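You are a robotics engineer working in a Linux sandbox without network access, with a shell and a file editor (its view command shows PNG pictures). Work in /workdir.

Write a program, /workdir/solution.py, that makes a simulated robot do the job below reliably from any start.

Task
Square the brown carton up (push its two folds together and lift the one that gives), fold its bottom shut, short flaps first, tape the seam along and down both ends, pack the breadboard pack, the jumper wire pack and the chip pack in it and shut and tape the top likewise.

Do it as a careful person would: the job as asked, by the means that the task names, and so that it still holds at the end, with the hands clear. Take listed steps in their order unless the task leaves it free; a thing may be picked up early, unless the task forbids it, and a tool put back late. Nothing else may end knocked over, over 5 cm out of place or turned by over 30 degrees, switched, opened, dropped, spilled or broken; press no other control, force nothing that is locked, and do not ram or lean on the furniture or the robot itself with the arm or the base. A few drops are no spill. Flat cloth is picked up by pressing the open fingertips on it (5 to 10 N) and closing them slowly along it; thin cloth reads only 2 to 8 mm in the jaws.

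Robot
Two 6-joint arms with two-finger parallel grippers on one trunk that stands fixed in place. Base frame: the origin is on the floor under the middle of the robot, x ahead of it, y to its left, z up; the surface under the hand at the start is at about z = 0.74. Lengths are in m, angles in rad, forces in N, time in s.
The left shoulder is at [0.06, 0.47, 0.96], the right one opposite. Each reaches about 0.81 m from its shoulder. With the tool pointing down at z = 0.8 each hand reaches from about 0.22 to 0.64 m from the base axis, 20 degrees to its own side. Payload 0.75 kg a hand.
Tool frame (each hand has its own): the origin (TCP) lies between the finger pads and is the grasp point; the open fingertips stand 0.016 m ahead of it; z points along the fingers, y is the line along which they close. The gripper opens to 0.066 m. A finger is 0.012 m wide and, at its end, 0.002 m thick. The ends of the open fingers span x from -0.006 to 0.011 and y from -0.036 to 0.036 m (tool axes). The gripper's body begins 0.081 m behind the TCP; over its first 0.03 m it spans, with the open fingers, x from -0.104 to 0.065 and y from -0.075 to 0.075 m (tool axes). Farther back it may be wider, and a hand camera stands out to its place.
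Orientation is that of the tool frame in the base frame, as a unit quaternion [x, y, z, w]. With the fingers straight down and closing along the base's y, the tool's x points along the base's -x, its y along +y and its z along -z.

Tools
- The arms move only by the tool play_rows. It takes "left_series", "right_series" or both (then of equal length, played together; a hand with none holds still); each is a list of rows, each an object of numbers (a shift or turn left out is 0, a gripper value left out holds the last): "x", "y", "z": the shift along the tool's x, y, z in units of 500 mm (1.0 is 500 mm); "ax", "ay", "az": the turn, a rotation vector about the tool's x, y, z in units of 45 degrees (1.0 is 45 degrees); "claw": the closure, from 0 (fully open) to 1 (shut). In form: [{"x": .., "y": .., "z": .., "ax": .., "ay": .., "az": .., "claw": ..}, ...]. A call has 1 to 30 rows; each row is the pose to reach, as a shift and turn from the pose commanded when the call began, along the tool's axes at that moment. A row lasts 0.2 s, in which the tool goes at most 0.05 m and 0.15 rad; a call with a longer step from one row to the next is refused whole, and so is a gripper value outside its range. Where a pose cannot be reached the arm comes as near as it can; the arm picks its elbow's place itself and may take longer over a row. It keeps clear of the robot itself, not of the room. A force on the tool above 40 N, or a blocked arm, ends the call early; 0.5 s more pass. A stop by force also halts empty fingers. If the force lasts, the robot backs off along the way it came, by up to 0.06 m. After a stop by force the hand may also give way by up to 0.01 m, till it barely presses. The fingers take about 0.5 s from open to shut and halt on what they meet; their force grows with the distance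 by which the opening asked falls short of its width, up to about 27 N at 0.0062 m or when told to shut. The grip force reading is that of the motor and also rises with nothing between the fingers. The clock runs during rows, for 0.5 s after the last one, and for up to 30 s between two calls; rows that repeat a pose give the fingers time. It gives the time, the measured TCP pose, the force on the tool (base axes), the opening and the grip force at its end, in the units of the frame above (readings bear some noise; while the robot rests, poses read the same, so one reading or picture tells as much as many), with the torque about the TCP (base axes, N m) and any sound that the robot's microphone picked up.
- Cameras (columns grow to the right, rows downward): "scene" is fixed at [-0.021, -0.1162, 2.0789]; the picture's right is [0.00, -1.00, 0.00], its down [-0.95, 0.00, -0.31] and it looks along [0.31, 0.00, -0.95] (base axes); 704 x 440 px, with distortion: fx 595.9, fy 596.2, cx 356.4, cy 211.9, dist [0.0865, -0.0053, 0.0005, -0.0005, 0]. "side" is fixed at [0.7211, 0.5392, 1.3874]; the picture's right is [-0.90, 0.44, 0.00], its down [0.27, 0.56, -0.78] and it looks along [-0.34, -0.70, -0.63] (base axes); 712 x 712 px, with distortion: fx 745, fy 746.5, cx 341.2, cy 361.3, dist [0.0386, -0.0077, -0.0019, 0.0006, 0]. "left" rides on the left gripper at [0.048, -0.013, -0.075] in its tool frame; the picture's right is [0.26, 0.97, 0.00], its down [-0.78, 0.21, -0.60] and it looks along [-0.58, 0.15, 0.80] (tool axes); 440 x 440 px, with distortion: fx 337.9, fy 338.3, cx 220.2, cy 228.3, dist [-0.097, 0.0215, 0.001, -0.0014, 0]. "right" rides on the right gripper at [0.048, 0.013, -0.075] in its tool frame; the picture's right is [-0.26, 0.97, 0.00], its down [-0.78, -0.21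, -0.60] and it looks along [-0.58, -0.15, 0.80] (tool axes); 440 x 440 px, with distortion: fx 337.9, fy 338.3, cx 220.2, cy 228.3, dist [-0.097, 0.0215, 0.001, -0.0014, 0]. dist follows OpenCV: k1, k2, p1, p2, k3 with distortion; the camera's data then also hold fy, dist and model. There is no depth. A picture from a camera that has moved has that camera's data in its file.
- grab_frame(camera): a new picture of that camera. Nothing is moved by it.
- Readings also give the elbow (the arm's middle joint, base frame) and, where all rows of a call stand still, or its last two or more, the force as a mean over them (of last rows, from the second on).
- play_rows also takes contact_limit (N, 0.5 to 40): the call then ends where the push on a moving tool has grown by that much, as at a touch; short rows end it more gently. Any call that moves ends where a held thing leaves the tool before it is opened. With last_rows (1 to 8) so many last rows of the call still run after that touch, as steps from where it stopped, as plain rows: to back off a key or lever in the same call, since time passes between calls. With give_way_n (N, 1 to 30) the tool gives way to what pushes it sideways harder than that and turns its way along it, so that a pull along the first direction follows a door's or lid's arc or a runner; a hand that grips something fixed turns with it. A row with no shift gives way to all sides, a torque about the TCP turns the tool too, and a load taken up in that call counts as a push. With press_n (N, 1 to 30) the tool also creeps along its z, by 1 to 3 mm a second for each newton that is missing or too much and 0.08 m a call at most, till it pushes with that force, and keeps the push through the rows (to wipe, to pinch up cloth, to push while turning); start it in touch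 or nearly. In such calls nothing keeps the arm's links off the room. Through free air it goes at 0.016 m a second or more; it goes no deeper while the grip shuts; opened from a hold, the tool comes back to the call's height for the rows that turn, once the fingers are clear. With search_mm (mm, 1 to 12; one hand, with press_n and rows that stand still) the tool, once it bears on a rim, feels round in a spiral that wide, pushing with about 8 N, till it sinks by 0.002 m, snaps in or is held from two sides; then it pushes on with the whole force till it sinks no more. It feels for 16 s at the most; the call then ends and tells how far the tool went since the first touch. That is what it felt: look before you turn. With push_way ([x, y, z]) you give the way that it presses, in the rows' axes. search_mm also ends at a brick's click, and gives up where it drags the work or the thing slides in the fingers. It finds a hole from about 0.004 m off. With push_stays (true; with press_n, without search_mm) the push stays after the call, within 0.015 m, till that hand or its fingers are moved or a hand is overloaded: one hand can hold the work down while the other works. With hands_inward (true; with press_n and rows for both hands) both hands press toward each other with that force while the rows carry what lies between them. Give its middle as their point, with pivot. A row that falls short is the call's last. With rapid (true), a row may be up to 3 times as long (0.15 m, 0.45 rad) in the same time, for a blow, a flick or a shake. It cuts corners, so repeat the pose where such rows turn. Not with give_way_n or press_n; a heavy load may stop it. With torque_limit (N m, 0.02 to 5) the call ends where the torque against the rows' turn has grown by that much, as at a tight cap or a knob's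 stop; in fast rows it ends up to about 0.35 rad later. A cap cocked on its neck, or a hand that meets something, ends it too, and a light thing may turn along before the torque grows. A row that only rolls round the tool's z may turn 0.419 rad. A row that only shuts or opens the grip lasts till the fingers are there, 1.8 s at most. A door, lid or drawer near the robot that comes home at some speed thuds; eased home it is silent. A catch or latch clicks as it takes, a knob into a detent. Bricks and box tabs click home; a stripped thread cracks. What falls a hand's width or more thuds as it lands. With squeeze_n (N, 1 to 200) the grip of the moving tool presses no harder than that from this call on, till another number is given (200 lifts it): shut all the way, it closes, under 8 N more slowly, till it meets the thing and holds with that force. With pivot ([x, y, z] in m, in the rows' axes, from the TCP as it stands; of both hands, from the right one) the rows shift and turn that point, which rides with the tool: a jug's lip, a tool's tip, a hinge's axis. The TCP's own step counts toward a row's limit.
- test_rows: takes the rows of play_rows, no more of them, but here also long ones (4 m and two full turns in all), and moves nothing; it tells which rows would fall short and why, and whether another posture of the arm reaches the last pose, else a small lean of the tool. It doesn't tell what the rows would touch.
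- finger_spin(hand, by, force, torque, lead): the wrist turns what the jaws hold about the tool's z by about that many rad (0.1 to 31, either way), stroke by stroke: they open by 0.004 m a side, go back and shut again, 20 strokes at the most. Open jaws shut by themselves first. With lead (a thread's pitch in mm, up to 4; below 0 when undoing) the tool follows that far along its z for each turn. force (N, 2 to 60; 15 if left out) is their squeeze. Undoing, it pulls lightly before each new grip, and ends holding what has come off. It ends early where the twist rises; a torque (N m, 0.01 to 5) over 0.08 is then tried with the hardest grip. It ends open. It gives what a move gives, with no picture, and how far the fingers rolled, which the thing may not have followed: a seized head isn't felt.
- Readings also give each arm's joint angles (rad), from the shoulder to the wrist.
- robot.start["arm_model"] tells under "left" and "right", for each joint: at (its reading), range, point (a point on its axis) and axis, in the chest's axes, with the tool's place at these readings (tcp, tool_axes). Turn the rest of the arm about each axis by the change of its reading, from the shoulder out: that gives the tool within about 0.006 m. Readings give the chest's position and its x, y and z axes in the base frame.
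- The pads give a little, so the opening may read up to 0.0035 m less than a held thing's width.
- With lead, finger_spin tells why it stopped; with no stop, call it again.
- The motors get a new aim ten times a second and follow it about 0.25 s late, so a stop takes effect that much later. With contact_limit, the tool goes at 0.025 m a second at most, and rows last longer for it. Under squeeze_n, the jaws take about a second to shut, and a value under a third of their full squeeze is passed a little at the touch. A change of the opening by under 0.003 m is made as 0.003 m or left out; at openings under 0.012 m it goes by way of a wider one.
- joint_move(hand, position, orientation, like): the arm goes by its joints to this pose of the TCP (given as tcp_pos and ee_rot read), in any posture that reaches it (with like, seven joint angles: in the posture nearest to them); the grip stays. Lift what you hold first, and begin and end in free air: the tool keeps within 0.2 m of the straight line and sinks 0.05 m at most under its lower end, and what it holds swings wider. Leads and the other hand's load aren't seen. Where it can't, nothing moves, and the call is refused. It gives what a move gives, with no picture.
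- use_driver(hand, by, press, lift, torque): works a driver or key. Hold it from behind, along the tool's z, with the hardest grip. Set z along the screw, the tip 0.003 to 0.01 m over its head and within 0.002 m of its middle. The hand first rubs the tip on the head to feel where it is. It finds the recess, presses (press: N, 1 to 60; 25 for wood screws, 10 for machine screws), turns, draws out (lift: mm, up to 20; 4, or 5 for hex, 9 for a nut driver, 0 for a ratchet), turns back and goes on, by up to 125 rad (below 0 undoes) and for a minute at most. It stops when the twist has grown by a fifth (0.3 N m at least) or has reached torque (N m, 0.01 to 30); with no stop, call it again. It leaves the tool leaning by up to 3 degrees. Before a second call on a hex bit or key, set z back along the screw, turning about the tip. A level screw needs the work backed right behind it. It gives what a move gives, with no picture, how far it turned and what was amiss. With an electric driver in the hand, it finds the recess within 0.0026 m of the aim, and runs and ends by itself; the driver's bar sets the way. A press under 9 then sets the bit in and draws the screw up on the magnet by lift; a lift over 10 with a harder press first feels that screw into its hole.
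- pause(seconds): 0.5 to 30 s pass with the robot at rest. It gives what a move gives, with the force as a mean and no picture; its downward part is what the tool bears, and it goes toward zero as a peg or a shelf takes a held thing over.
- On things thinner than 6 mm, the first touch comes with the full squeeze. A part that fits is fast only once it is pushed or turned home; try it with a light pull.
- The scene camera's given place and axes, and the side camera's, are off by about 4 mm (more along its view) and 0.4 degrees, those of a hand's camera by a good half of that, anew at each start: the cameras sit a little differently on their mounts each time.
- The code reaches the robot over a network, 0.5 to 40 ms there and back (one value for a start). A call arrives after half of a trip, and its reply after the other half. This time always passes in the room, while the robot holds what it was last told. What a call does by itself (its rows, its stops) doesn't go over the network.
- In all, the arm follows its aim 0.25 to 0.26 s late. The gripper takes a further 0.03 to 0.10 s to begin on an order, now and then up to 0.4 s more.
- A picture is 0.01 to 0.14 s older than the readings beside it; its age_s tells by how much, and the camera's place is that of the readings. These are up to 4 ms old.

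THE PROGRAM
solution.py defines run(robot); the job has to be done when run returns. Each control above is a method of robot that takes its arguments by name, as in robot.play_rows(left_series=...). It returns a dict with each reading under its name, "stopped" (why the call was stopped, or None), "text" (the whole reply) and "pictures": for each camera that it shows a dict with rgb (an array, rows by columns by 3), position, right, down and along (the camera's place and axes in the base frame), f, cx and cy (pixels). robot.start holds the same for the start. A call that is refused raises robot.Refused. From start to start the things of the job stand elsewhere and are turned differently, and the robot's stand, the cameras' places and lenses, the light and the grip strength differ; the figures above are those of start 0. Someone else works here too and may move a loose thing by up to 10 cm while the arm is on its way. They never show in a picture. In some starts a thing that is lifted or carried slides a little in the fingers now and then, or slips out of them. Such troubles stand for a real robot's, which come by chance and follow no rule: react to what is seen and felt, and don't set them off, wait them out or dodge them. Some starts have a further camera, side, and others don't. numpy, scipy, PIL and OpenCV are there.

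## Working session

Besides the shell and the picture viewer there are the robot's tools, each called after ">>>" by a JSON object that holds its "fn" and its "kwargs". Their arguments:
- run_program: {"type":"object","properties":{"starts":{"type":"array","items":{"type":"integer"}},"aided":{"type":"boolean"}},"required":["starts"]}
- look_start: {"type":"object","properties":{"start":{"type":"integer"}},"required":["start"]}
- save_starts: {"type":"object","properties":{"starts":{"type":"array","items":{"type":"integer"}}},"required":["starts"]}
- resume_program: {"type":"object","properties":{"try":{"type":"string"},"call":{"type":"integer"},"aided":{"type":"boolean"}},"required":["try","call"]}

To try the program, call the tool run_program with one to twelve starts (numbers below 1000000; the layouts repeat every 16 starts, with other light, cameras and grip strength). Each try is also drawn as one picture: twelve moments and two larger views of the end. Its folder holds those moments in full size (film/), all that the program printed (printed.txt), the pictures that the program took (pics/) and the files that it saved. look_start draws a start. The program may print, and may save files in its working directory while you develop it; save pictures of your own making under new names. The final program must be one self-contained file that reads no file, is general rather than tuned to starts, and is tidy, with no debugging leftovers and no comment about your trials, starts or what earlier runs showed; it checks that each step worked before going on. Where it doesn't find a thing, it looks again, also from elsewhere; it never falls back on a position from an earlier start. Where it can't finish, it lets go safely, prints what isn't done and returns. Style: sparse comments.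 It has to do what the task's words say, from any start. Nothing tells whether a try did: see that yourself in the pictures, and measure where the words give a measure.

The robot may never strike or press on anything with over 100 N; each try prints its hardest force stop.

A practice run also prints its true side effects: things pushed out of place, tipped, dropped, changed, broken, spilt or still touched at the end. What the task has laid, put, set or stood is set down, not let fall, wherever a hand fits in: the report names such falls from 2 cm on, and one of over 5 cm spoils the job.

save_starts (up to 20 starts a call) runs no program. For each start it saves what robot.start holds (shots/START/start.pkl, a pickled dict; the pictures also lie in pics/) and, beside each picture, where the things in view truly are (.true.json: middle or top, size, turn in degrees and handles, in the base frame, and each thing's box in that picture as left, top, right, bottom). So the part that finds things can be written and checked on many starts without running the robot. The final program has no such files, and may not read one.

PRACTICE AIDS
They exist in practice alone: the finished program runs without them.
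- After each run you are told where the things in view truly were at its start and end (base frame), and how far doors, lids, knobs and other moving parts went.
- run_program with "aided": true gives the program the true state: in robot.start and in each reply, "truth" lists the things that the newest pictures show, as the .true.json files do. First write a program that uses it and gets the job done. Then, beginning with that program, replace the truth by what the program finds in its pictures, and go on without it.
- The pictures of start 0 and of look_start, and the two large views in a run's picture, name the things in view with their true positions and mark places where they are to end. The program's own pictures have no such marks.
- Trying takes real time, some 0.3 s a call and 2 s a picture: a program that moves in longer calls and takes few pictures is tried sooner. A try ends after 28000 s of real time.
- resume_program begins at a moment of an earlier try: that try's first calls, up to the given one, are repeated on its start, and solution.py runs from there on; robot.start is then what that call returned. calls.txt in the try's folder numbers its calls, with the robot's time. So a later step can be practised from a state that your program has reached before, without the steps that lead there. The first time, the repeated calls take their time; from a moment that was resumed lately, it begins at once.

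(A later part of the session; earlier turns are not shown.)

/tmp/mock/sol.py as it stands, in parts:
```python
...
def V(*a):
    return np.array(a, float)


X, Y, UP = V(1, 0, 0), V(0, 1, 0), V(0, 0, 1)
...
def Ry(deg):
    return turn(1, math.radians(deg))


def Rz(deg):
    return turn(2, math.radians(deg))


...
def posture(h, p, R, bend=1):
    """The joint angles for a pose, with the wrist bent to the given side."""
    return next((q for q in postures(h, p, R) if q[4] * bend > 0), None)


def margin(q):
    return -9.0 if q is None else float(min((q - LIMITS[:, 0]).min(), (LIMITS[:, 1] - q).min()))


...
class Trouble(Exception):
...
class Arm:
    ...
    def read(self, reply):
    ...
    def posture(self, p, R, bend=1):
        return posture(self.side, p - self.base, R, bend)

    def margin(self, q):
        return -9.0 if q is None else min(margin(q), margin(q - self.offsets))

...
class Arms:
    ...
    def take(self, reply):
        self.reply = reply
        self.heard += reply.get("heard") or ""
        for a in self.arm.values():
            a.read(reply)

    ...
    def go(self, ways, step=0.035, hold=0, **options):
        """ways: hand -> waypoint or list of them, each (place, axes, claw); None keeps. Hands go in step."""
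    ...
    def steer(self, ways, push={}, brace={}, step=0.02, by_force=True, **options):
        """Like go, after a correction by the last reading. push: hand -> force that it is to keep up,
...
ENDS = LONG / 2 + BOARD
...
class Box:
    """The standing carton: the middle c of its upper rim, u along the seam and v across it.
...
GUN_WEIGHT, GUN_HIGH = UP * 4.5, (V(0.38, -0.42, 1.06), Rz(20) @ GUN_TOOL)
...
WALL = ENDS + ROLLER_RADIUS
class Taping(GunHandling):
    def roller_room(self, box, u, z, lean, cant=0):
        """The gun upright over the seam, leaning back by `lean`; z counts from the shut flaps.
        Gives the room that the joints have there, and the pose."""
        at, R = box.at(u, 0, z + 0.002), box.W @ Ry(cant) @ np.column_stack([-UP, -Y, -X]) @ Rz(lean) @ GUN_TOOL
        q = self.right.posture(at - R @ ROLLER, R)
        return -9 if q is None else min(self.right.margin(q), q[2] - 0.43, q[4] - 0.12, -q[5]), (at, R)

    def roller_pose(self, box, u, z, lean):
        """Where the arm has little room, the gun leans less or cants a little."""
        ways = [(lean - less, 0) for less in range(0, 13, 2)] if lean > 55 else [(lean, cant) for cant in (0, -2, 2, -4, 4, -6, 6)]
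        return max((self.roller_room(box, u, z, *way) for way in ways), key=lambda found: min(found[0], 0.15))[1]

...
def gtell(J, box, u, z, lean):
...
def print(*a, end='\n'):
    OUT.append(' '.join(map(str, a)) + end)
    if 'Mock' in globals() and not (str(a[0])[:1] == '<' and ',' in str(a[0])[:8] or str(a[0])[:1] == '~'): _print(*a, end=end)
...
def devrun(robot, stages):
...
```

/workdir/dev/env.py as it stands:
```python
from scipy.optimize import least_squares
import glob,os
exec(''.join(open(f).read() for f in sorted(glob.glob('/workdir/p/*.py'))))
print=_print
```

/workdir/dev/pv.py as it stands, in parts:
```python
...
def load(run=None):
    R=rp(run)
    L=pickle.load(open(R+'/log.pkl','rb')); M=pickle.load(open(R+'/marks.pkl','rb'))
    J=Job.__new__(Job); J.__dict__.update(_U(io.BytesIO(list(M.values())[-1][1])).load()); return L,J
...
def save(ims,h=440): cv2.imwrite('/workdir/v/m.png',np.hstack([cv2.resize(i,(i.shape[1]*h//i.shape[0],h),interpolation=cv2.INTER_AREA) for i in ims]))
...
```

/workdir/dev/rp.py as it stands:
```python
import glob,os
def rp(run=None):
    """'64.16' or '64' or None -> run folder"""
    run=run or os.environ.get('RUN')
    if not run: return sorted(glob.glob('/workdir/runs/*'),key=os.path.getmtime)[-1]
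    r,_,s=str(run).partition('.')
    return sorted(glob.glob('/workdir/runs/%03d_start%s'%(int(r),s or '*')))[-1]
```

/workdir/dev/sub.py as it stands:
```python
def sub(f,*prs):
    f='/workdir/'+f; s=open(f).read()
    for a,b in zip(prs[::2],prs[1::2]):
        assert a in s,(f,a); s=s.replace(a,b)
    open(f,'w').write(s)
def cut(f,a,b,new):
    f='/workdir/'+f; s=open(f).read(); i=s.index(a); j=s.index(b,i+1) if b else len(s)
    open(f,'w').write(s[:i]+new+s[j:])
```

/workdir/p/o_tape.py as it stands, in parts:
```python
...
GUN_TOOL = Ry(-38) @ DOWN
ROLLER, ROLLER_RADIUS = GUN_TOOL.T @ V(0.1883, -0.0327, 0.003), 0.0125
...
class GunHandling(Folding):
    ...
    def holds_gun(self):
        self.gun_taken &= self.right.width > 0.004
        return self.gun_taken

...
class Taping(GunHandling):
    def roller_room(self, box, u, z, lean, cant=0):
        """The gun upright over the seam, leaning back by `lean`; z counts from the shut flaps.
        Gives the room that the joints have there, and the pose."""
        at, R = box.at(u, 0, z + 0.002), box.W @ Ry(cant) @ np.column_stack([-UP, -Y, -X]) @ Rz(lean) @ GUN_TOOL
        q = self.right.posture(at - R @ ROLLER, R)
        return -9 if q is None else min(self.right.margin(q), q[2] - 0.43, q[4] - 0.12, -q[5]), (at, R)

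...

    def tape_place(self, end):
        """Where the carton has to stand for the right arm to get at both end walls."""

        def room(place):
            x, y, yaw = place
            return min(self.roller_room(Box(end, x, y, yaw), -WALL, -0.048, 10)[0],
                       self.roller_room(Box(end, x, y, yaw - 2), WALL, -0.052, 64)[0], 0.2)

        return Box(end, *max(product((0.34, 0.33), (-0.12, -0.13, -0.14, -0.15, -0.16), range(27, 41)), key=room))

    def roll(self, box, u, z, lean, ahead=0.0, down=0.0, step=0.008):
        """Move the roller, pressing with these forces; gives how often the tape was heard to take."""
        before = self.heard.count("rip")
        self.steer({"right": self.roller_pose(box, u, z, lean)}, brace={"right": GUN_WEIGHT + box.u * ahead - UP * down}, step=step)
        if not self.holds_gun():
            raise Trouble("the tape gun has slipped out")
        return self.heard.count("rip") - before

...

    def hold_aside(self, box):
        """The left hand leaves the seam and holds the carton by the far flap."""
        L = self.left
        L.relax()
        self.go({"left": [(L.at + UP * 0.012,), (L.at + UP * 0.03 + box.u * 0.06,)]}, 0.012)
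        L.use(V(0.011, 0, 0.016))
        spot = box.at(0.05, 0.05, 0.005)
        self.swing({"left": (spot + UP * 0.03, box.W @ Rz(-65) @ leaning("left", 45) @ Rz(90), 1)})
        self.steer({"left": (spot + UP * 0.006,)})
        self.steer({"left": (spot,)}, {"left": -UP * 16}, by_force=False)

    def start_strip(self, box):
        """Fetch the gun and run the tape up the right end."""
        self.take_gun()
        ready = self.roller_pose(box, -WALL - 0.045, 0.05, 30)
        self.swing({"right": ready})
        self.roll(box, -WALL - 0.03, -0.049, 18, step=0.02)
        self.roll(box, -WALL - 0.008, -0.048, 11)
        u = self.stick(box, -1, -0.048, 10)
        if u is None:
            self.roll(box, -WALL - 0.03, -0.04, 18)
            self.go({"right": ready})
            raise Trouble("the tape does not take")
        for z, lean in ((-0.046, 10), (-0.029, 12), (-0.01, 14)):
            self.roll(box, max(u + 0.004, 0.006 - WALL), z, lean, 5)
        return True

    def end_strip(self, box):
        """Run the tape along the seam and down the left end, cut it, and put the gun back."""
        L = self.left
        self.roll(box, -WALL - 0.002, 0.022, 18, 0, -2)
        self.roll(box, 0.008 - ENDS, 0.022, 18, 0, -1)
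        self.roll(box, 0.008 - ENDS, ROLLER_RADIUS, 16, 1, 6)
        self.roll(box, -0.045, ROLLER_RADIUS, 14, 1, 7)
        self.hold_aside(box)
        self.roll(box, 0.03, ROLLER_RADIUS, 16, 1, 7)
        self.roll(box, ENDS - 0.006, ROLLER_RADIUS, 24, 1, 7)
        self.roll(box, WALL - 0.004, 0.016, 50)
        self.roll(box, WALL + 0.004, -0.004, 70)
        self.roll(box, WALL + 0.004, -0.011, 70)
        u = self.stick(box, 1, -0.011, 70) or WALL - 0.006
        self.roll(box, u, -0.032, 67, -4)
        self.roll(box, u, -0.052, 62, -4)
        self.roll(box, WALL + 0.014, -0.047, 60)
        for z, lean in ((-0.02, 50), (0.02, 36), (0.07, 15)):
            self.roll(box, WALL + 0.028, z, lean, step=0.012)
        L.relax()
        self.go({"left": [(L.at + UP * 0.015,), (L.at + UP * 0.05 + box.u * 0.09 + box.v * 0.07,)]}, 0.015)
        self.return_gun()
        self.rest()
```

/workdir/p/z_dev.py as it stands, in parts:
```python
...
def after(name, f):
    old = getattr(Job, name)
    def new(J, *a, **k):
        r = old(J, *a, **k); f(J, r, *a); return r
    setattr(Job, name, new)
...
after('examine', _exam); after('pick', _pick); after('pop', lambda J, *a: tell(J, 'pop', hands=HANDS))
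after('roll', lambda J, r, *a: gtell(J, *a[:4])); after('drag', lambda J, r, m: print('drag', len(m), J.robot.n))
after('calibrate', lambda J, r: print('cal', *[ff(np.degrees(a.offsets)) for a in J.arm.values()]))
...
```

```bash
cd /workdir && cat > dev/tapeview.py <<'EOF'
# tapeview.py RUN N: the hand views of the examine that ended at call N
exec(open('/workdir/dev/pv.py').read())
ims=[]
for a,n in zip(sys.argv[1::2],sys.argv[2::2]):
    L,J=load(a); n=int(n)
    for cam in ('right','left'):
        e=[e for e in L if e[0]=='pic' and e[2]==cam and e[1]<=n][-1]; ims.append(np.asarray(e[4]['rgb'])[...,::-1].copy())
save(ims,300)
EOF
python3 dev/tapeview.py 72.21 1868 64.19 321; grep "T0.[1-9]\|T1" runs/064_start1[789]/dev.txt runs/072*/dev.txt | cut -c6-75
```

```text
064_start17/dev.txt:[bottom] 343,-112 y33 s92 87,90,90,90 T1.00 err 3,
064_start17/dev.txt:[bottom] 364,-79 y3 s94 89,90,90,90 T1.00 err 2,1,
064_start18/dev.txt:[bottom] 342,-113 y35 s94 91,90,90,90 T0.83 err -1
064_start18/dev.txt:[bottom] 337,-106 y36 s94 87,90,90,90 T0.83 err -1
064_start18/dev.txt:[bottom] 333,-97 y37 s94 92,90,90,90 T1.00 err -1,
064_start18/dev.txt:[bottom] 354,-79 y3 s92 90,90,84,90 T1.00 err -1,1
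064_start18/dev.txt:[top] 328,-148 y28 s87 90,90,79,90 T1.00 err 0,0,-
064_start19/dev.txt:[bottom] 346,-115 y32 s90 91,90,88,90 T0.83 err 1,
064_start19/dev.txt:[bottom] 342,-105 y34 s90 92,90,90,90 T1.00 err 2,
064_start19/dev.txt:[bottom] 338,-81 y-2 s88 90,90,90,90 T1.00 err 3,-
064_start19/dev.txt:[top] 330,-148 y30 s89 90,90,82,90 T0.83 err 2,0,-
064_start19/dev.txt:[top] 326,-133 y32 s94 89,90,90,90 T0.83 err 2,-0,
064_start19/dev.txt:[top] 324,-123 y33 s94 90,90,90,90 T0.83 err 3,-1,
064_start19/dev.txt:[top] 324,-123 y33 s93 88,90,90,90 T0.83 err 3,0,-
072_start20/dev.txt:[bottom] 340,-74 y0 s93 1,71,2,72 T0.17 err 1,1,-1
072_start20/dev.txt:[bottom] 341,-108 y33 s95 91,90,90,90 T1.00 err 0,
072_start20/dev.txt:[bottom] 342,-80 y2 s94 90,90,90,90 T1.00 err 0,-0
072_start20/dev.txt:[top] 337,-163 y30 s85 90,90,82,90 T1.00 err 2,-1,
072_start21/dev.txt:[bottom] 344,-108 y35 s94 80,90,90,90 T0.83 err 1,
072_start24/dev.txt:[bottom] 345,-102 y24 s91 90,90,90,90 T0.33 err 1,
072_start25/dev.txt:[bottom] 342,-114 y33 s93 90,90,90,90 T0.92 err 2,
072_start25/dev.txt:[bottom] 338,-104 y35 s93 90,90,90,90 T1.00 err 3,
072_start25/dev.txt:[bottom] 332,-80 y2 s92 90,90,90,90 T1.00 err 2,-1
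072_start25/dev.txt:[top] 330,-151 y26 s86 90,90,88,90 T1.00 err 3,2,0
072_start26/dev.txt:[bottom] 344,-120 y31 s91 90,90,59,90 T1.00 err -0
072_start26/dev.txt:[bottom] 324,-79 y4 s93 90,90,90,90 T1.00 err -0,3
072_start26/dev.txt:[top] 331,-156 y25 s85 91,90,86,90 T1.00 err 1,2,-
```

View /workdir/v/m.png

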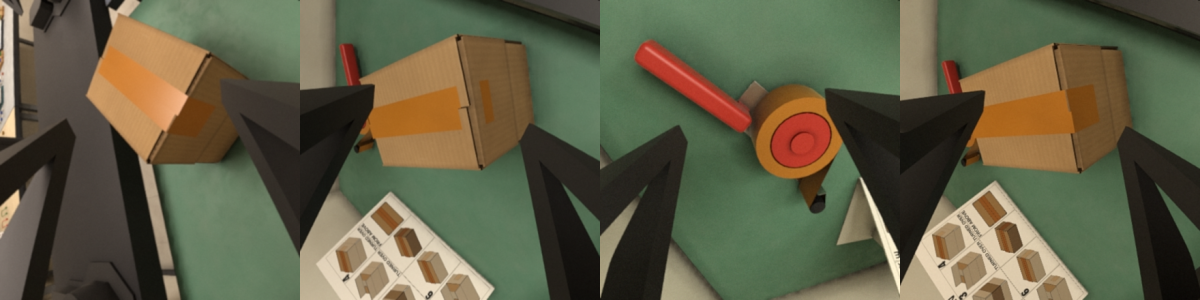

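```bash
cd /workdir && cat > dev/x8.py <<'EOF'
def probe(J):
    b=J.carton
    def at(u,z,v,th):
        p,R=J.roller_pose(b,u,z,10); return p+b.v*v,Rz(th)@R
    for z,tests in TESTS:
        for v,th in tests:
            J.steer({'right':at(-WALL-0.007,z,v/1e3,th)},brace={'right':GUN_WEIGHT},step=0.008); J.steer({'right':()},brace={'right':GUN_WEIGHT})
            n=J.heard.count('rip'); got=None
            for d in (0,3,6,9):
                J.steer({'right':at(-WALL+d/1e3,z,v/1e3,th)},brace={'right':GUN_WEIGHT+b.u*4},step=0.008)
                if J.heard.count('rip')>n: got=d; break
            print(f'z{z} v{v} th{th} ->',got,end=' '); gtell(J,b,0,z,10)
            J.steer({'right':at(-WALL-0.007,z,v/1e3,th)},brace={'right':GUN_WEIGHT},step=0.008)
            if got is not None: break
TESTS=[(-0.048,[(0,0),(8,0),(-8,4),(-8,0),(0,-4),(0,-8)]),(-0.028,[(0,0),(-10,-10),(10,-10),(0,-4),(-8,0)]),(-0.009,[(0,0),(14,-4),(8,-4),(0,-4),(0,-8),(-8,0)])]
def run(robot): devrun(robot,[('probe',probe)])
EOF
./mk dev/x8.py 72.21 282 probe
```

```text
resume 072_start21 282
```

>>> {"fn": "resume_program", "kwargs": {"try": "072_start21", "call": 282, "aided": true}}

```text
start 21: the program ran to its end; ended at 455 s after 71 calls; force stops 0; side effects: kit carton back bottom is still touched; kit carton front bottom is still touched; kit gun is still touched; picture: runs/073_start21/film.png
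truly, at the start (base frame, m): brown carton middle [0.49, -0.099, 0.742], turned -86.0 degrees; breadboard pack middle [0.521, 0.138, 0.75], turned -119.0 degrees; brown carton inside top [0.445, -0.103, 0.813], turned -86.0 degrees; jumper wire pack middle [0.341, 0.159, 0.753], turned 166.0 degrees; chip pack middle [0.329, 0.044, 0.752], turned -71.0 degrees; brown carton back bottom flap middle [0.414, -0.245, 0.751], turned to 0.0 degrees (shut 90.0, open 0.0); brown carton back wall middle [0.5, -0.239, 0.751], turned to 178.0 degrees (shut 90.0, open 0.0); brown carton front bottom flap middle [0.404, -0.106, 0.742], turned to 0.0 degrees (shut 90.0, open 0.0); brown carton left bottom flap middle [0.405, -0.076, 0.748], turned to 0.0 degrees (shut 90.0, open 0.0); brown carton back top flap middle [0.586, -0.232, 0.751], turned to 0.0 degrees (shut 90.0, open 0.0); brown carton left wall middle [0.487, -0.069, 0.748], turned to 2.0 degrees (shut 90.0, open 0.0); red tape gun middle [0.494, -0.435, 0.769], turned 28.0 degrees; brown carton front top flap middle [0.576, -0.093, 0.742], turned to 0.0 degrees (shut 90.0, open 0.0); brown carton left top flap middle [0.57, -0.063, 0.748], turned to 0.0 degrees (shut 90.0, open 0.0)
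truly, at the end (base frame, m): brown carton middle [0.288, -0.158, 0.861], turned -56.0 degrees; breadboard pack middle [0.377, 0.561, 0.81], turned -180.0 degrees; brown carton inside top [0.347, -0.118, 0.906], turned -56.0 degrees; jumper wire pack middle [0.374, 0.477, 0.813], turned 180.0 degrees; chip pack middle [0.373, 0.391, 0.812], turned 1.0 degrees; brown carton left bottom flap middle [0.311, -0.066, 0.908], turned to 90.0 degrees (shut 90.0, open 0.0); brown carton front bottom flap middle [0.317, -0.138, 0.912], turned to 90.3 degrees (shut 90.0, open 0.0); brown carton back bottom flap middle [0.38, -0.103, 0.912], turned to 90.3 degrees (shut 90.0, open 0.0); red tape gun middle [0.431, -0.247, 1.046], turned -45.0 degrees; brown carton left wall middle [0.292, -0.036, 0.861], turned to 87.5 degrees (shut 90.0, open 0.0); brown carton back wall middle [0.41, -0.083, 0.861], turned to 92.5 degrees (shut 90.0, open 0.0); brown carton right bottom flap middle [0.387, -0.175, 0.908], turned to 90.0 degrees (shut 90.0, open 0.0); brown carton left top flap middle [0.292, -0.036, 0.779], turned to 0.0 degrees (shut 90.0, open 0.0); brown carton right wall middle [0.406, -0.205, 0.861], turned to 87.5 degrees (shut 90.0, open 0.0); brown carton front top flap middle [0.286, -0.159, 0.775], turned to -2.6 degrees (shut 90.0, open 0.0); brown carton back top flap middle [0.408, -0.084, 0.775], turned to 4.0 degrees (shut 90.0, open 0.0)
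truly, parts that move: brown carton back bottom flap turns from 90 (shut) to 0 (open) degrees: 0 at the start, -0.4 to 90.3 on the way, 90.3 at the end; brown carton back wall turns from 90 (shut) to 0 (open) degrees: 178 at the start, 45 to 178 on the way, 92.5 at the end; brown carton front bottom flap turns from 90 (shut) to 0 (open) degrees: 0 at the start, -0.6 to 90.3 on the way, 90.3 at the end; brown carton left bottom flap turns from 90 (shut) to 0 (open) degrees: 0 at the start, 0 to 135.8 on the way, 90 at the end; brown carton back top flap turns from 90 (shut) to 0 (open) degrees: 0 at the start, -1 to 4 on the way, 4 at the end; brown carton left wall turns from 90 (shut) to 0 (open) degrees: 2 at the start, 2 to 135 on the way, 87.5 at the end; brown carton front top flap turns from 90 (shut) to 0 (open) degrees: 0 at the start, -2.6 to 6.9 on the way, -2.6 at the end; brown carton left top flap turns from 90 (shut) to 0 (open) degrees: 0 at the start, 0 to 0 on the way, 0 at the end
```

```bash
cd /workdir && cat runs/073*/dev.txt | cut -c1-130
```

```text
== probe 282
~z-0.048 v0 th0 -> 0 <0,-48,10@285> ro 1,-118,-50 sl 1,1,1 e -0,2,0 P 2,5,5 | 0,-1,-1 34
z-0.028 v0 th0 -> None <0,-28,10@292> ro 2,-117,-30 sl 0,0,2 e 2,-1,1 P 1,5,4 | 0,-1,-1 34
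z-0.028 v-10 th-10 -> None <0,-28,10@299> ro -4,-119,-33 sl 2,3,3 e 0,-0,-0 P 3,4,4 | 0,-1,-1 34
z-0.028 v10 th-10 -> None <0,-28,10@306> ro 20,-119,-32 sl 1,4,2 e 1,-2,1 P 2,4,3 | 0,-1,-1 34
z-0.028 v0 th-4 -> None <0,-28,10@313> ro 15,-118,-32 sl 2,4,2 e 2,-0,2 P 1,4,3 | 0,-1,-1 34
z-0.028 v-8 th0 -> None <0,-28,10@320> ro 8,-117,-33 sl 3,5,2 e 1,-1,1 P -1,4,4 | 0,-1,-1 34
z-0.009 v0 th0 -> None <0,-9,10@327> ro 16,-118,-13 sl 1,4,2 e 3,-1,2 P -0,3,2 | 1,-2,-1 34
z-0.009 v14 th-4 -> None <0,-9,10@334> ro 29,-119,-13 sl 3,5,3 e 1,-0,2 P 3,3,6 | 1,-2,-1 34
z-0.009 v8 th-4 -> None <0,-9,10@341> ro 22,-117,-14 sl 2,5,2 e 0,0,1 P 2,5,4 | 2,-1,-1 34
z-0.009 v0 th-4 -> None <0,-9,10@348> ro 15,-117,-14 sl 2,5,2 e -0,-0,1 P 3,5,6 | 2,-1,-1 34
~z-0.009 v0 th-8 -> 0 <0,-9,10@352> ro 13,-118,-16 sl 2,5,2 e -0,8,0 P 1,3,4 | 2,-1,-1 34
```

```bash
cd /workdir && sed -i 's/^TESTS=.*/TESTS=[(-0.026,[(7,2),(7,-10),(7,-6),(0,-4)]),(-0.046,[(-10,-11),(-10,4),(-10,0),(0,-4)]),(-0.008,[(-9,4),(-9,0),(0,-4),(0,-8)])]/' dev/x8.py && ./mk dev/x8.py 72.21 282 probe
```

```text
resume 072_start21 282
```

>>> {"fn": "resume_program", "kwargs": {"try": "072_start21", "call": 282, "aided": true}}

```text
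start 21: the program ran to its end; ended at 412 s after 18 calls; force stops 0; side effects: kit carton back bottom is still touched; kit carton front bottom is still touched; kit gun is still touched; picture: runs/074_start21/film.png
truly, at the start (base frame, m): brown carton middle [0.49, -0.099, 0.742], turned -86.0 degrees; breadboard pack middle [0.521, 0.138, 0.75], turned -119.0 degrees; brown carton inside top [0.445, -0.103, 0.813], turned -86.0 degrees; jumper wire pack middle [0.341, 0.159, 0.753], turned 166.0 degrees; chip pack middle [0.329, 0.044, 0.752], turned -71.0 degrees; brown carton back bottom flap middle [0.414, -0.245, 0.751], turned to 0.0 degrees (shut 90.0, open 0.0); brown carton back wall middle [0.5, -0.239, 0.751], turned to 178.0 degrees (shut 90.0, open 0.0); brown carton front bottom flap middle [0.404, -0.106, 0.742], turned to 0.0 degrees (shut 90.0, open 0.0); brown carton left bottom flap middle [0.405, -0.076, 0.748], turned to 0.0 degrees (shut 90.0, open 0.0); brown carton back top flap middle [0.586, -0.232, 0.751], turned to 0.0 degrees (shut 90.0, open 0.0); brown carton left wall middle [0.487, -0.069, 0.748], turned to 2.0 degrees (shut 90.0, open 0.0); red tape gun middle [0.494, -0.435, 0.769], turned 28.0 degrees; brown carton front top flap middle [0.576, -0.093, 0.742], turned to 0.0 degrees (shut 90.0, open 0.0); brown carton left top flap middle [0.57, -0.063, 0.748], turned to 0.0 degrees (shut 90.0, open 0.0)
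truly, at the end (base frame, m): brown carton middle [0.287, -0.159, 0.861], turned -56.0 degrees; brown carton inside top [0.347, -0.119, 0.906], turned -56.0 degrees; chip pack middle [0.373, 0.391, 0.812], turned 1.0 degrees; brown carton left bottom flap middle [0.31, -0.067, 0.908], turned to 90.0 degrees (shut 90.0, open 0.0); brown carton front bottom flap middle [0.317, -0.139, 0.912], turned to 90.3 degrees (shut 90.0, open 0.0); brown carton back bottom flap middle [0.38, -0.103, 0.912], turned to 90.3 degrees (shut 90.0, open 0.0); red tape gun middle [0.421, -0.254, 1.008], turned -53.0 degrees; brown carton left wall middle [0.292, -0.037, 0.861], turned to 87.5 degrees (shut 90.0, open 0.0); brown carton back wall middle [0.41, -0.084, 0.861], turned to 92.5 degrees (shut 90.0, open 0.0); brown carton right bottom flap middle [0.387, -0.175, 0.908], turned to 90.0 degrees (shut 90.0, open 0.0); brown carton left top flap middle [0.292, -0.037, 0.779], turned to 0.0 degrees (shut 90.0, open 0.0); brown carton right wall middle [0.406, -0.206, 0.861], turned to 87.5 degrees (shut 90.0, open 0.0); brown carton front top flap middle [0.286, -0.16, 0.775], turned to -2.6 degrees (shut 90.0, open 0.0); brown carton back top flap middle [0.408, -0.085, 0.775], turned to 4.0 degrees (shut 90.0, open 0.0); brown carton right top flap middle [0.405, -0.206, 0.779], turned to -0.0 degrees (shut 90.0, open 0.0)
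truly, parts that move: brown carton back bottom flap turns from 90 (shut) to 0 (open) degrees: 0 at the start, 0 to 90.3 on the way, 90.3 at the end; brown carton back wall turns from 90 (shut) to 0 (open) degrees: 178 at the start, 92.5 to 178 on the way, 92.5 at the end; brown carton front bottom flap turns from 90 (shut) to 0 (open) degrees: 0 at the start, 0 to 90.3 on the way, 90.3 at the end; brown carton left bottom flap turns from 90 (shut) to 0 (open) degrees: 0 at the start, 0 to 90 on the way, 90 at the end; brown carton back top flap turns from 90 (shut) to 0 (open) degrees: 0 at the start, 0 to 4 on the way, 4 at the end; brown carton left wall turns from 90 (shut) to 0 (open) degrees: 2 at the start, 2 to 87.5 on the way, 87.5 at the end; brown carton front top flap turns from 90 (shut) to 0 (open) degrees: 0 at the start, -2.6 to 0 on the way, -2.6 at the end; brown carton left top flap turns from 90 (shut) to 0 (open) degrees: 0 at the start, 0 to 0 on the way, 0 at the end
EXC Trouble('the right arm cannot reach [ 0.41  -0.227  1.057]') [('probe', 1898), ('steer', 324), ('go', 315), ('play', 266), ('order', 217)] call 30
```

```bash
cd /workdir && cat runs/074*/dev.txt | cut -c1-130
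```

```text
== probe 282
z-0.026 v7 th2 -> None <0,-26,10@288> ro 8,-120,-32 sl -0,1,3 e -2,-0,-2 P -0,5,5 | 0,-1,-1 34
~z-0.026 v7 th-10 -> 0 <0,-26,10@292> ro 10,-120,-31 sl 2,2,2 e -0,4,0 P 2,5,4 | 0,-1,-1 34
snapz-0.046 v-10 th-11 -> None <0,-46,10@299> ro 0,-118,-49 sl 2,3,2 e 1,-1,2 P 1,5,4 | 0,-1,-1 34
EXC Trouble('the right arm cannot reach [ 0.41  -0.227  1.057]') [('probe', 1898), ('steer', 324), ('go', 315), ('play', 266), ('o
```

```bash
cd /workdir && cat > /tmp/t.py <<'EOF'
exec(open('/workdir/dev/pv.py').read())
import re
for a in ('72.20','72.21','72.25','72.26','64.19'):
    L,J=load(a); T=open(rp(a)+'/dev.txt').read()
    B={m[0]:m for m in re.findall(r'\[(\w+)\] (\S+),(\S+) y(\S+) s(\d+) 9.,90,\d+,90 T0.00',T)}
    for m in B.values():
        b=Box(m[0],int(m[1])/1e3,int(m[2])/1e3,int(m[3])); s=f'{a} {m}'
        for u,z,lean in ((-WALL+.006,-.048,10),(-WALL+.006,-.01,14),(WALL-.004,-.011,70),(WALL-.004,-.052,62)):
            ok=[]
            for th in range(-14,15):
                p=b.at(u,0,0); W=Rz(b.yaw+th); c=p-W@V(0,u,0); bb=Box(b.end,c[0],c[1],b.yaw+th)
                ways = [(lean - less, 0) for less in range(0, 13, 2)] if lean > 55 else [(lean, cant) for cant in (0, -2, 2, -4, 4, -6, 6)]
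                if max(J.roller_room(bb,u,z,*w)[0] for w in ways)>0.07: ok.append(th)
            s+=f'  {ok[0]}..{ok[-1]}' if ok else ' none'
        print(s)
EOF
python3 /tmp/t.py
```

```text
72.20 ('bottom', '346', '-117', '34', '92')  -14..7  -14..10  -3..14  -10..14
72.20 ('top', '330', '-162', '28', '87')  -14..10  -14..14  -10..14  -14..14
72.21 ('bottom', '344', '-115', '36', '94')  -14..5  -14..7  -6..14  -13..14
72.25 ('bottom', '345', '-121', '33', '93')  -14..6  -14..8  -4..14  -11..14
72.25 ('top', '332', '-162', '25', '87')  -14..11  -14..14  -7..14  -14..14
72.26 ('bottom', '349', '-133', '31', '94')  -14..7  -14..9  -4..14  -11..14
72.26 ('top', '331', '-167', '24', '86')  -14..13  -14..14  -7..14  -14..14
64.19 ('bottom', '348', '-128', '34', '91')  -14..5  -14..8  -6..14  -14..14
64.19 ('top', '330', '-161', '30', '89')  -14..8  -14..12  -12..14  -14..14
```

```bash
cd /workdir && cat > /tmp/e1.py <<'EOF'
exec(open('dev/sub.py').read())
cut('p/o_tape.py','''    def roller_room(''','''    def tape_place(''','''    def roller_room(self, box, u, z, lean, cant=0, yaw=0):
        """The gun upright over the seam, leaning back by `lean`; z counts from the shut flaps.
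        Gives the room that the joints have there, and the pose."""
        at = box.at(u, 0.004 * (u > ENDS), z + 0.002)
        R = box.W @ Rz(yaw) @ Ry(cant) @ np.column_stack([-UP, -Y, -X]) @ Rz(lean) @ GUN_TOOL
        q = self.right.posture(at - R @ ROLLER, R)
        return -9 if q is None else min(self.right.margin(q), q[2] - 0.43, q[4] - 0.12, -q[5]), (at, R)

    def roller_pose(self, box, u, z, lean, rock=0):
        """rock turns the roller out of square with the end walls. Where the arm has little room, the gun
        leans less, cants a little or rocks less."""
        ways = [(lean - less, 0) for less in range(0, 13, 2)] if lean > 55 else [(lean, cant) for cant in (0, -2, 2, -4, 4, -6, 6)]
        for yaw in np.linspace(90 - box.shear + 5 * rock if rock else 0, 0, 6):
            room, pose = max((self.roller_room(box, u, z, *way, yaw) for way in ways), key=lambda found: min(found[0], 0.15))
            if room > 0.1:
                break
        return pose

''')
cut('p/o_tape.py','''    def roll(''','''    def hold_aside(''','''    def roll(self, box, u, z, lean, ahead=0.0, down=0.0, rock=0, step=0.008):
        """Move the roller, pressing with these forces; tells whether the tape was heard to take."""
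        before = self.heard.count("rip")
        self.steer({"right": self.roller_pose(box, u, z, lean, rock)}, brace={"right": GUN_WEIGHT + box.u * ahead - UP * down}, step=step)
        if not self.holds_gun():
            raise Trouble("the tape gun has slipped out")
        return self.heard.count("rip") > before

    def run_wall(self, box, side, stops):
        """Roll along an end wall by these stops, each (z, lean). The roller bears with one edge only, which may
        lie beside the strip, so it is rocked wherever the tape isn't heard to take."""
        rock = side
        for depth in np.arange(0, 0.018, 0.0025):
            stuck = self.roll(box, side * (WALL - depth), *stops[0], -side * 4, rock=rock)
            if stuck or depth > 0.004 and -side * self.right.push @ box.u > 8:
                break
            rock = -rock
        if not stuck and side < 0:
            return False
        u = side * (WALL - np.clip(depth + 0.002, 0.004 - 0.002 * side, 0.01 - 0.004 * side))
        for stop in stops[1:]:
            if not self.roll(box, u, *stop, -side * 4.5, rock=rock):
                rock = -rock
                self.roll(box, u, *stop, -side * 4.5, rock=rock)
        return True

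''')
cut('p/o_tape.py','''        self.roll(box, -WALL - 0.008, -0.048, 11)''','''    def end_strip(''','''        self.roll(box, -WALL - 0.008, -0.048, 11, rock=-1)
        if not self.run_wall(box, -1, ((-0.048, 10), (-0.028, 12), (-0.009, 14))):
            self.roll(box, -WALL - 0.03, -0.04, 18)
            self.go({"right": ready})
            raise Trouble("the tape does not take")
        return True

''')
cut('p/o_tape.py','''        self.roll(box, WALL + 0.004, -0.004, 70)''','''        self.roll(box, WALL + 0.014, -0.047, 60)''','''        self.roll(box, WALL + 0.004, -0.004, 70, rock=1)
        self.roll(box, WALL + 0.004, -0.011, 70, rock=1)
        self.run_wall(box, 1, ((-0.011, 70), (-0.03, 67), (-0.05, 62)))
''')
sub('p/z_dev.py',"after('roll', lambda J, r, *a: gtell(J, *a[:4]))","after('roll', lambda J, r, *a: gtell(J, *a[:4]))")
EOF
python3 /tmp/e1.py; sed -n '/== close/,$p' runs/072_start23/dev.txt | cut -c1-170 | grep -v "^Trying" | sed -n '3,60p'
```

```text
[bottom] 348,-120 y33 s93 90,90,90,90 T0.00 err -1,1,0 <@256> bbf=90 btf=4 fbf=90 ftf=-2 lbf=90 lw=87 rbf=90 | 286,-157,861 y-57 t90 
<gun@262> ('532,-466', 'y15 s1') true 499,-485,769 y15 t0 err 1,-1
STOP@275 stopped in row 10 (right hand): the held thing left the tool; the comm
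!!@275 a move was stopped: stopped in row 10 (right hand): the held thing lef [('start_strip', 1600), ('take_gun', 1460), ('swing', 374)]
<gun@285> ('424,-311', 'y34 s-1') true 388,-326,767 y34 t176 err -1,4
moved 294
<gun@304> ('446,-451', 'y24 s-1') true 410,-458,767 y25 t176 err -2,3
turned 315
<gun@321> ('423,-405', 'y24 s1') true 394,-429,769 y24 t0 err 0,-1
<-146,-49,18@337> ro 3,-151,-41 sl -0,0,-0 e 2,-6,9 P -0,-1,2 | -1,-6,-1 31
<-124,-48,11@338> ro 3,-124,-48 sl -0,1,-0 e 2,1,1 P -2,0,6 | -1,-6,-1 31
~<-116,-48,10@339> ro -1,-121,-48 sl -2,0,1 e 1,0,1 P -2,3,5 | -1,-6,-1 31
<-110,-46,10@340> ro -2,-122,-46 sl -2,-0,5 e 1,5,1 P 3,5,5 | -1,-6,-1 31
~<-110,-29,12@341> ro -1,-121,-31 sl -0,0,4 e -1,5,-2 P -0,4,6 | -1,-6,-1 31
~<-110,-10,14@342> ro -1,-121,-12 sl -0,0,5 e -1,5,-1 P -1,4,7 | -1,-6,-1 31
<-118,22,18@343> ro 7,-129,24 sl 1,2,1 e 2,-7,4 P -1,0,6 | -1,-6,-1 31
<-96,22,18@344> ro 5,-102,21 sl 2,2,1 e -0,-0,1 P 2,1,4 | -1,-6,-1 31
~<-96,12,16@345> ro 1,-95,12 sl -0,1,0 e -0,3,2 P -2,-1,-5 | -1,-6,-1 31
~<-45,12,14@346> ro 1,-55,12 sl 0,-0,1 e 2,-6,1 P 2,2,-5 | -1,-6,-1 31
~~<30,12,16@351> ro -2,23,12 sl 0,-1,1 e 2,-3,1 P 2,2,-7 | -2,-3,-1 31
~~<98,12,24@352> ro -3,89,12 sl -1,-0,1 e -0,-3,-0 P 1,3,-6 | -3,-2,-1 31
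<112,16,50@353> ro -6,111,9 sl 0,-0,-0 e -5,2,-5 P 2,5,5 | -3,-2,-1 31
<120,-4,70@354> ro -4,117,-5 sl 0,-0,-0 e -2,-1,0 P 3,4,4 | -3,-2,-1 31
<120,-11,70@355> ro -2,115,-21 sl -0,0,-0 e -1,-4,-9 P -5,-8,5 | -3,-2,-1 31
<116,-11,70@356> ro -1,115,-15 sl 1,-0,-2 e 2,-2,1 P 2,1,5 | -3,-2,-1 31
<113,-11,70@357> ro -2,114,-12 sl 1,-1,-3 e 2,-2,7 P 4,3,4 | -3,-2,-1 31
<110,-11,70@358> ro -3,115,-19 sl 2,-1,-3 e 1,0,2 P -2,-2,3 | -3,-2,-1 31
<107,-11,70@359> ro -7,115,-25 sl 2,-2,-4 e -1,1,-1 P 2,0,3 | -3,-2,-1 31
~<104,-11,70@360> ro -12,115,-38 sl 4,-4,-7 e -1,-2,-6 P -4,-11,5 | -3,-2,-1 31
<104,-32,67@361> ro -12,114,-52 sl 4,-4,-7 e -2,-2,1 P -5,-11,5 | -2,-3,-1 31
<104,-52,62@362> ro -10,114,-72 sl 3,-4,-7 e 1,-4,-1 P -4,-9,5 | -2,-3,-1 31
<130,-47,60@363> ro -11,151,-62 sl 3,-4,-7 e -1,5,4 P 0,3,4 | -2,-3,-1 31
STOP@364 stopped in row 4 (right hand): the arm was blocked; the commanded pose
!!@364 a move was stopped: stopped in row 4 (right hand): the arm was blocked [('seal', 1728), ('end_strip', 1632), ('roll', 1574)]
snap!!@372 it found no way there; nothing moved [('retreat', 1853), ('retreat', 1658), ('travel', 382), ('call', 1788), ('call', 67), ('_answer', 53)]
EXC Refused('it found no way there; nothing moved') [('<lambda>', 1863), ('close', 1734), ('until', 1679), ('attempt', 1674), ('retreat', 1853), ('retreat', 1658), ('trav
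```

```bash
cd /workdir && ls p dev runs | head -150 && wc -l p/*.py
```

```text
dev:
all.sh
base.py
cal.py
calfit.py
calfit2.py
calv.py
camerr.py
crop.py
e1.py
e2.py
e3.py
e4.py
env.py
fit.py
g1.py
gun.py
guns2.py
hooks.py
kin.py
last.py
layouts.py
lg.py
mock.py
mont.py
old_m_job.py
p_ctx10
p_ctx8
p_ctx9
packs.py
packs2.py
pv.py
rp.py
s1.py
s2.py
sq.py
stick.py
sub.py
t.py
tail.py
tapeview.py
util.py
x.py
x2.py
x3.py
x4.py
x5.py
x6.py
x7.py
x8.py

p:
a_geo.py
b_arms.py
c_eye.py
d_look.py
e_packs.py
m_job.py
n_flaps.py
o_tape.py
q_job.py
z_dev.py

runs:
002_start4
003_start4
004_start4
005_start12
006_start12
007_start12
008_start1
009_start1
010_start1
011_start6
012_start4
013_start4
014_start4
015_start4
016_start4
017_start4
018_start4
019_start4
020_start6
021_start6
022_start6
023_start6
024_start6
025_start6
026_start6
027_start6
028_start6
029_start6
030_start6
031_start6
032_start6
033_start1
033_start22
034_start6
035_start6
036_start6
037_start6
038_start6
039_start6
040_start6
041_start6
042_start6
043_start6
044_start6
045_start6
046_start6
047_start6
048_start6
049_start6
050_start2
050_start7
051_start2
051_start7
052_start0
053_start7
054_start7
055_start7
056_start7
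057_start7
058_start7
059_start7
060_start7
061_start7
062_start7
063_start7
064_start16
064_start17
064_start18
064_start19
065_start16
066_start16
067_start16
068_start16
069_start16
070_start19
071_start19
072_start20
072_start21
072_start23
072_start24
072_start25
072_start26
073_start21
074_start21
  137 p/a_geo.py
  247 p/b_arms.py
  245 p/c_eye.py
  198 p/d_look.py
  199 p/e_packs.py
  252 p/m_job.py
   95 p/n_flaps.py
  274 p/o_tape.py
  142 p/q_job.py
  112 p/z_dev.py
 1901 total
```

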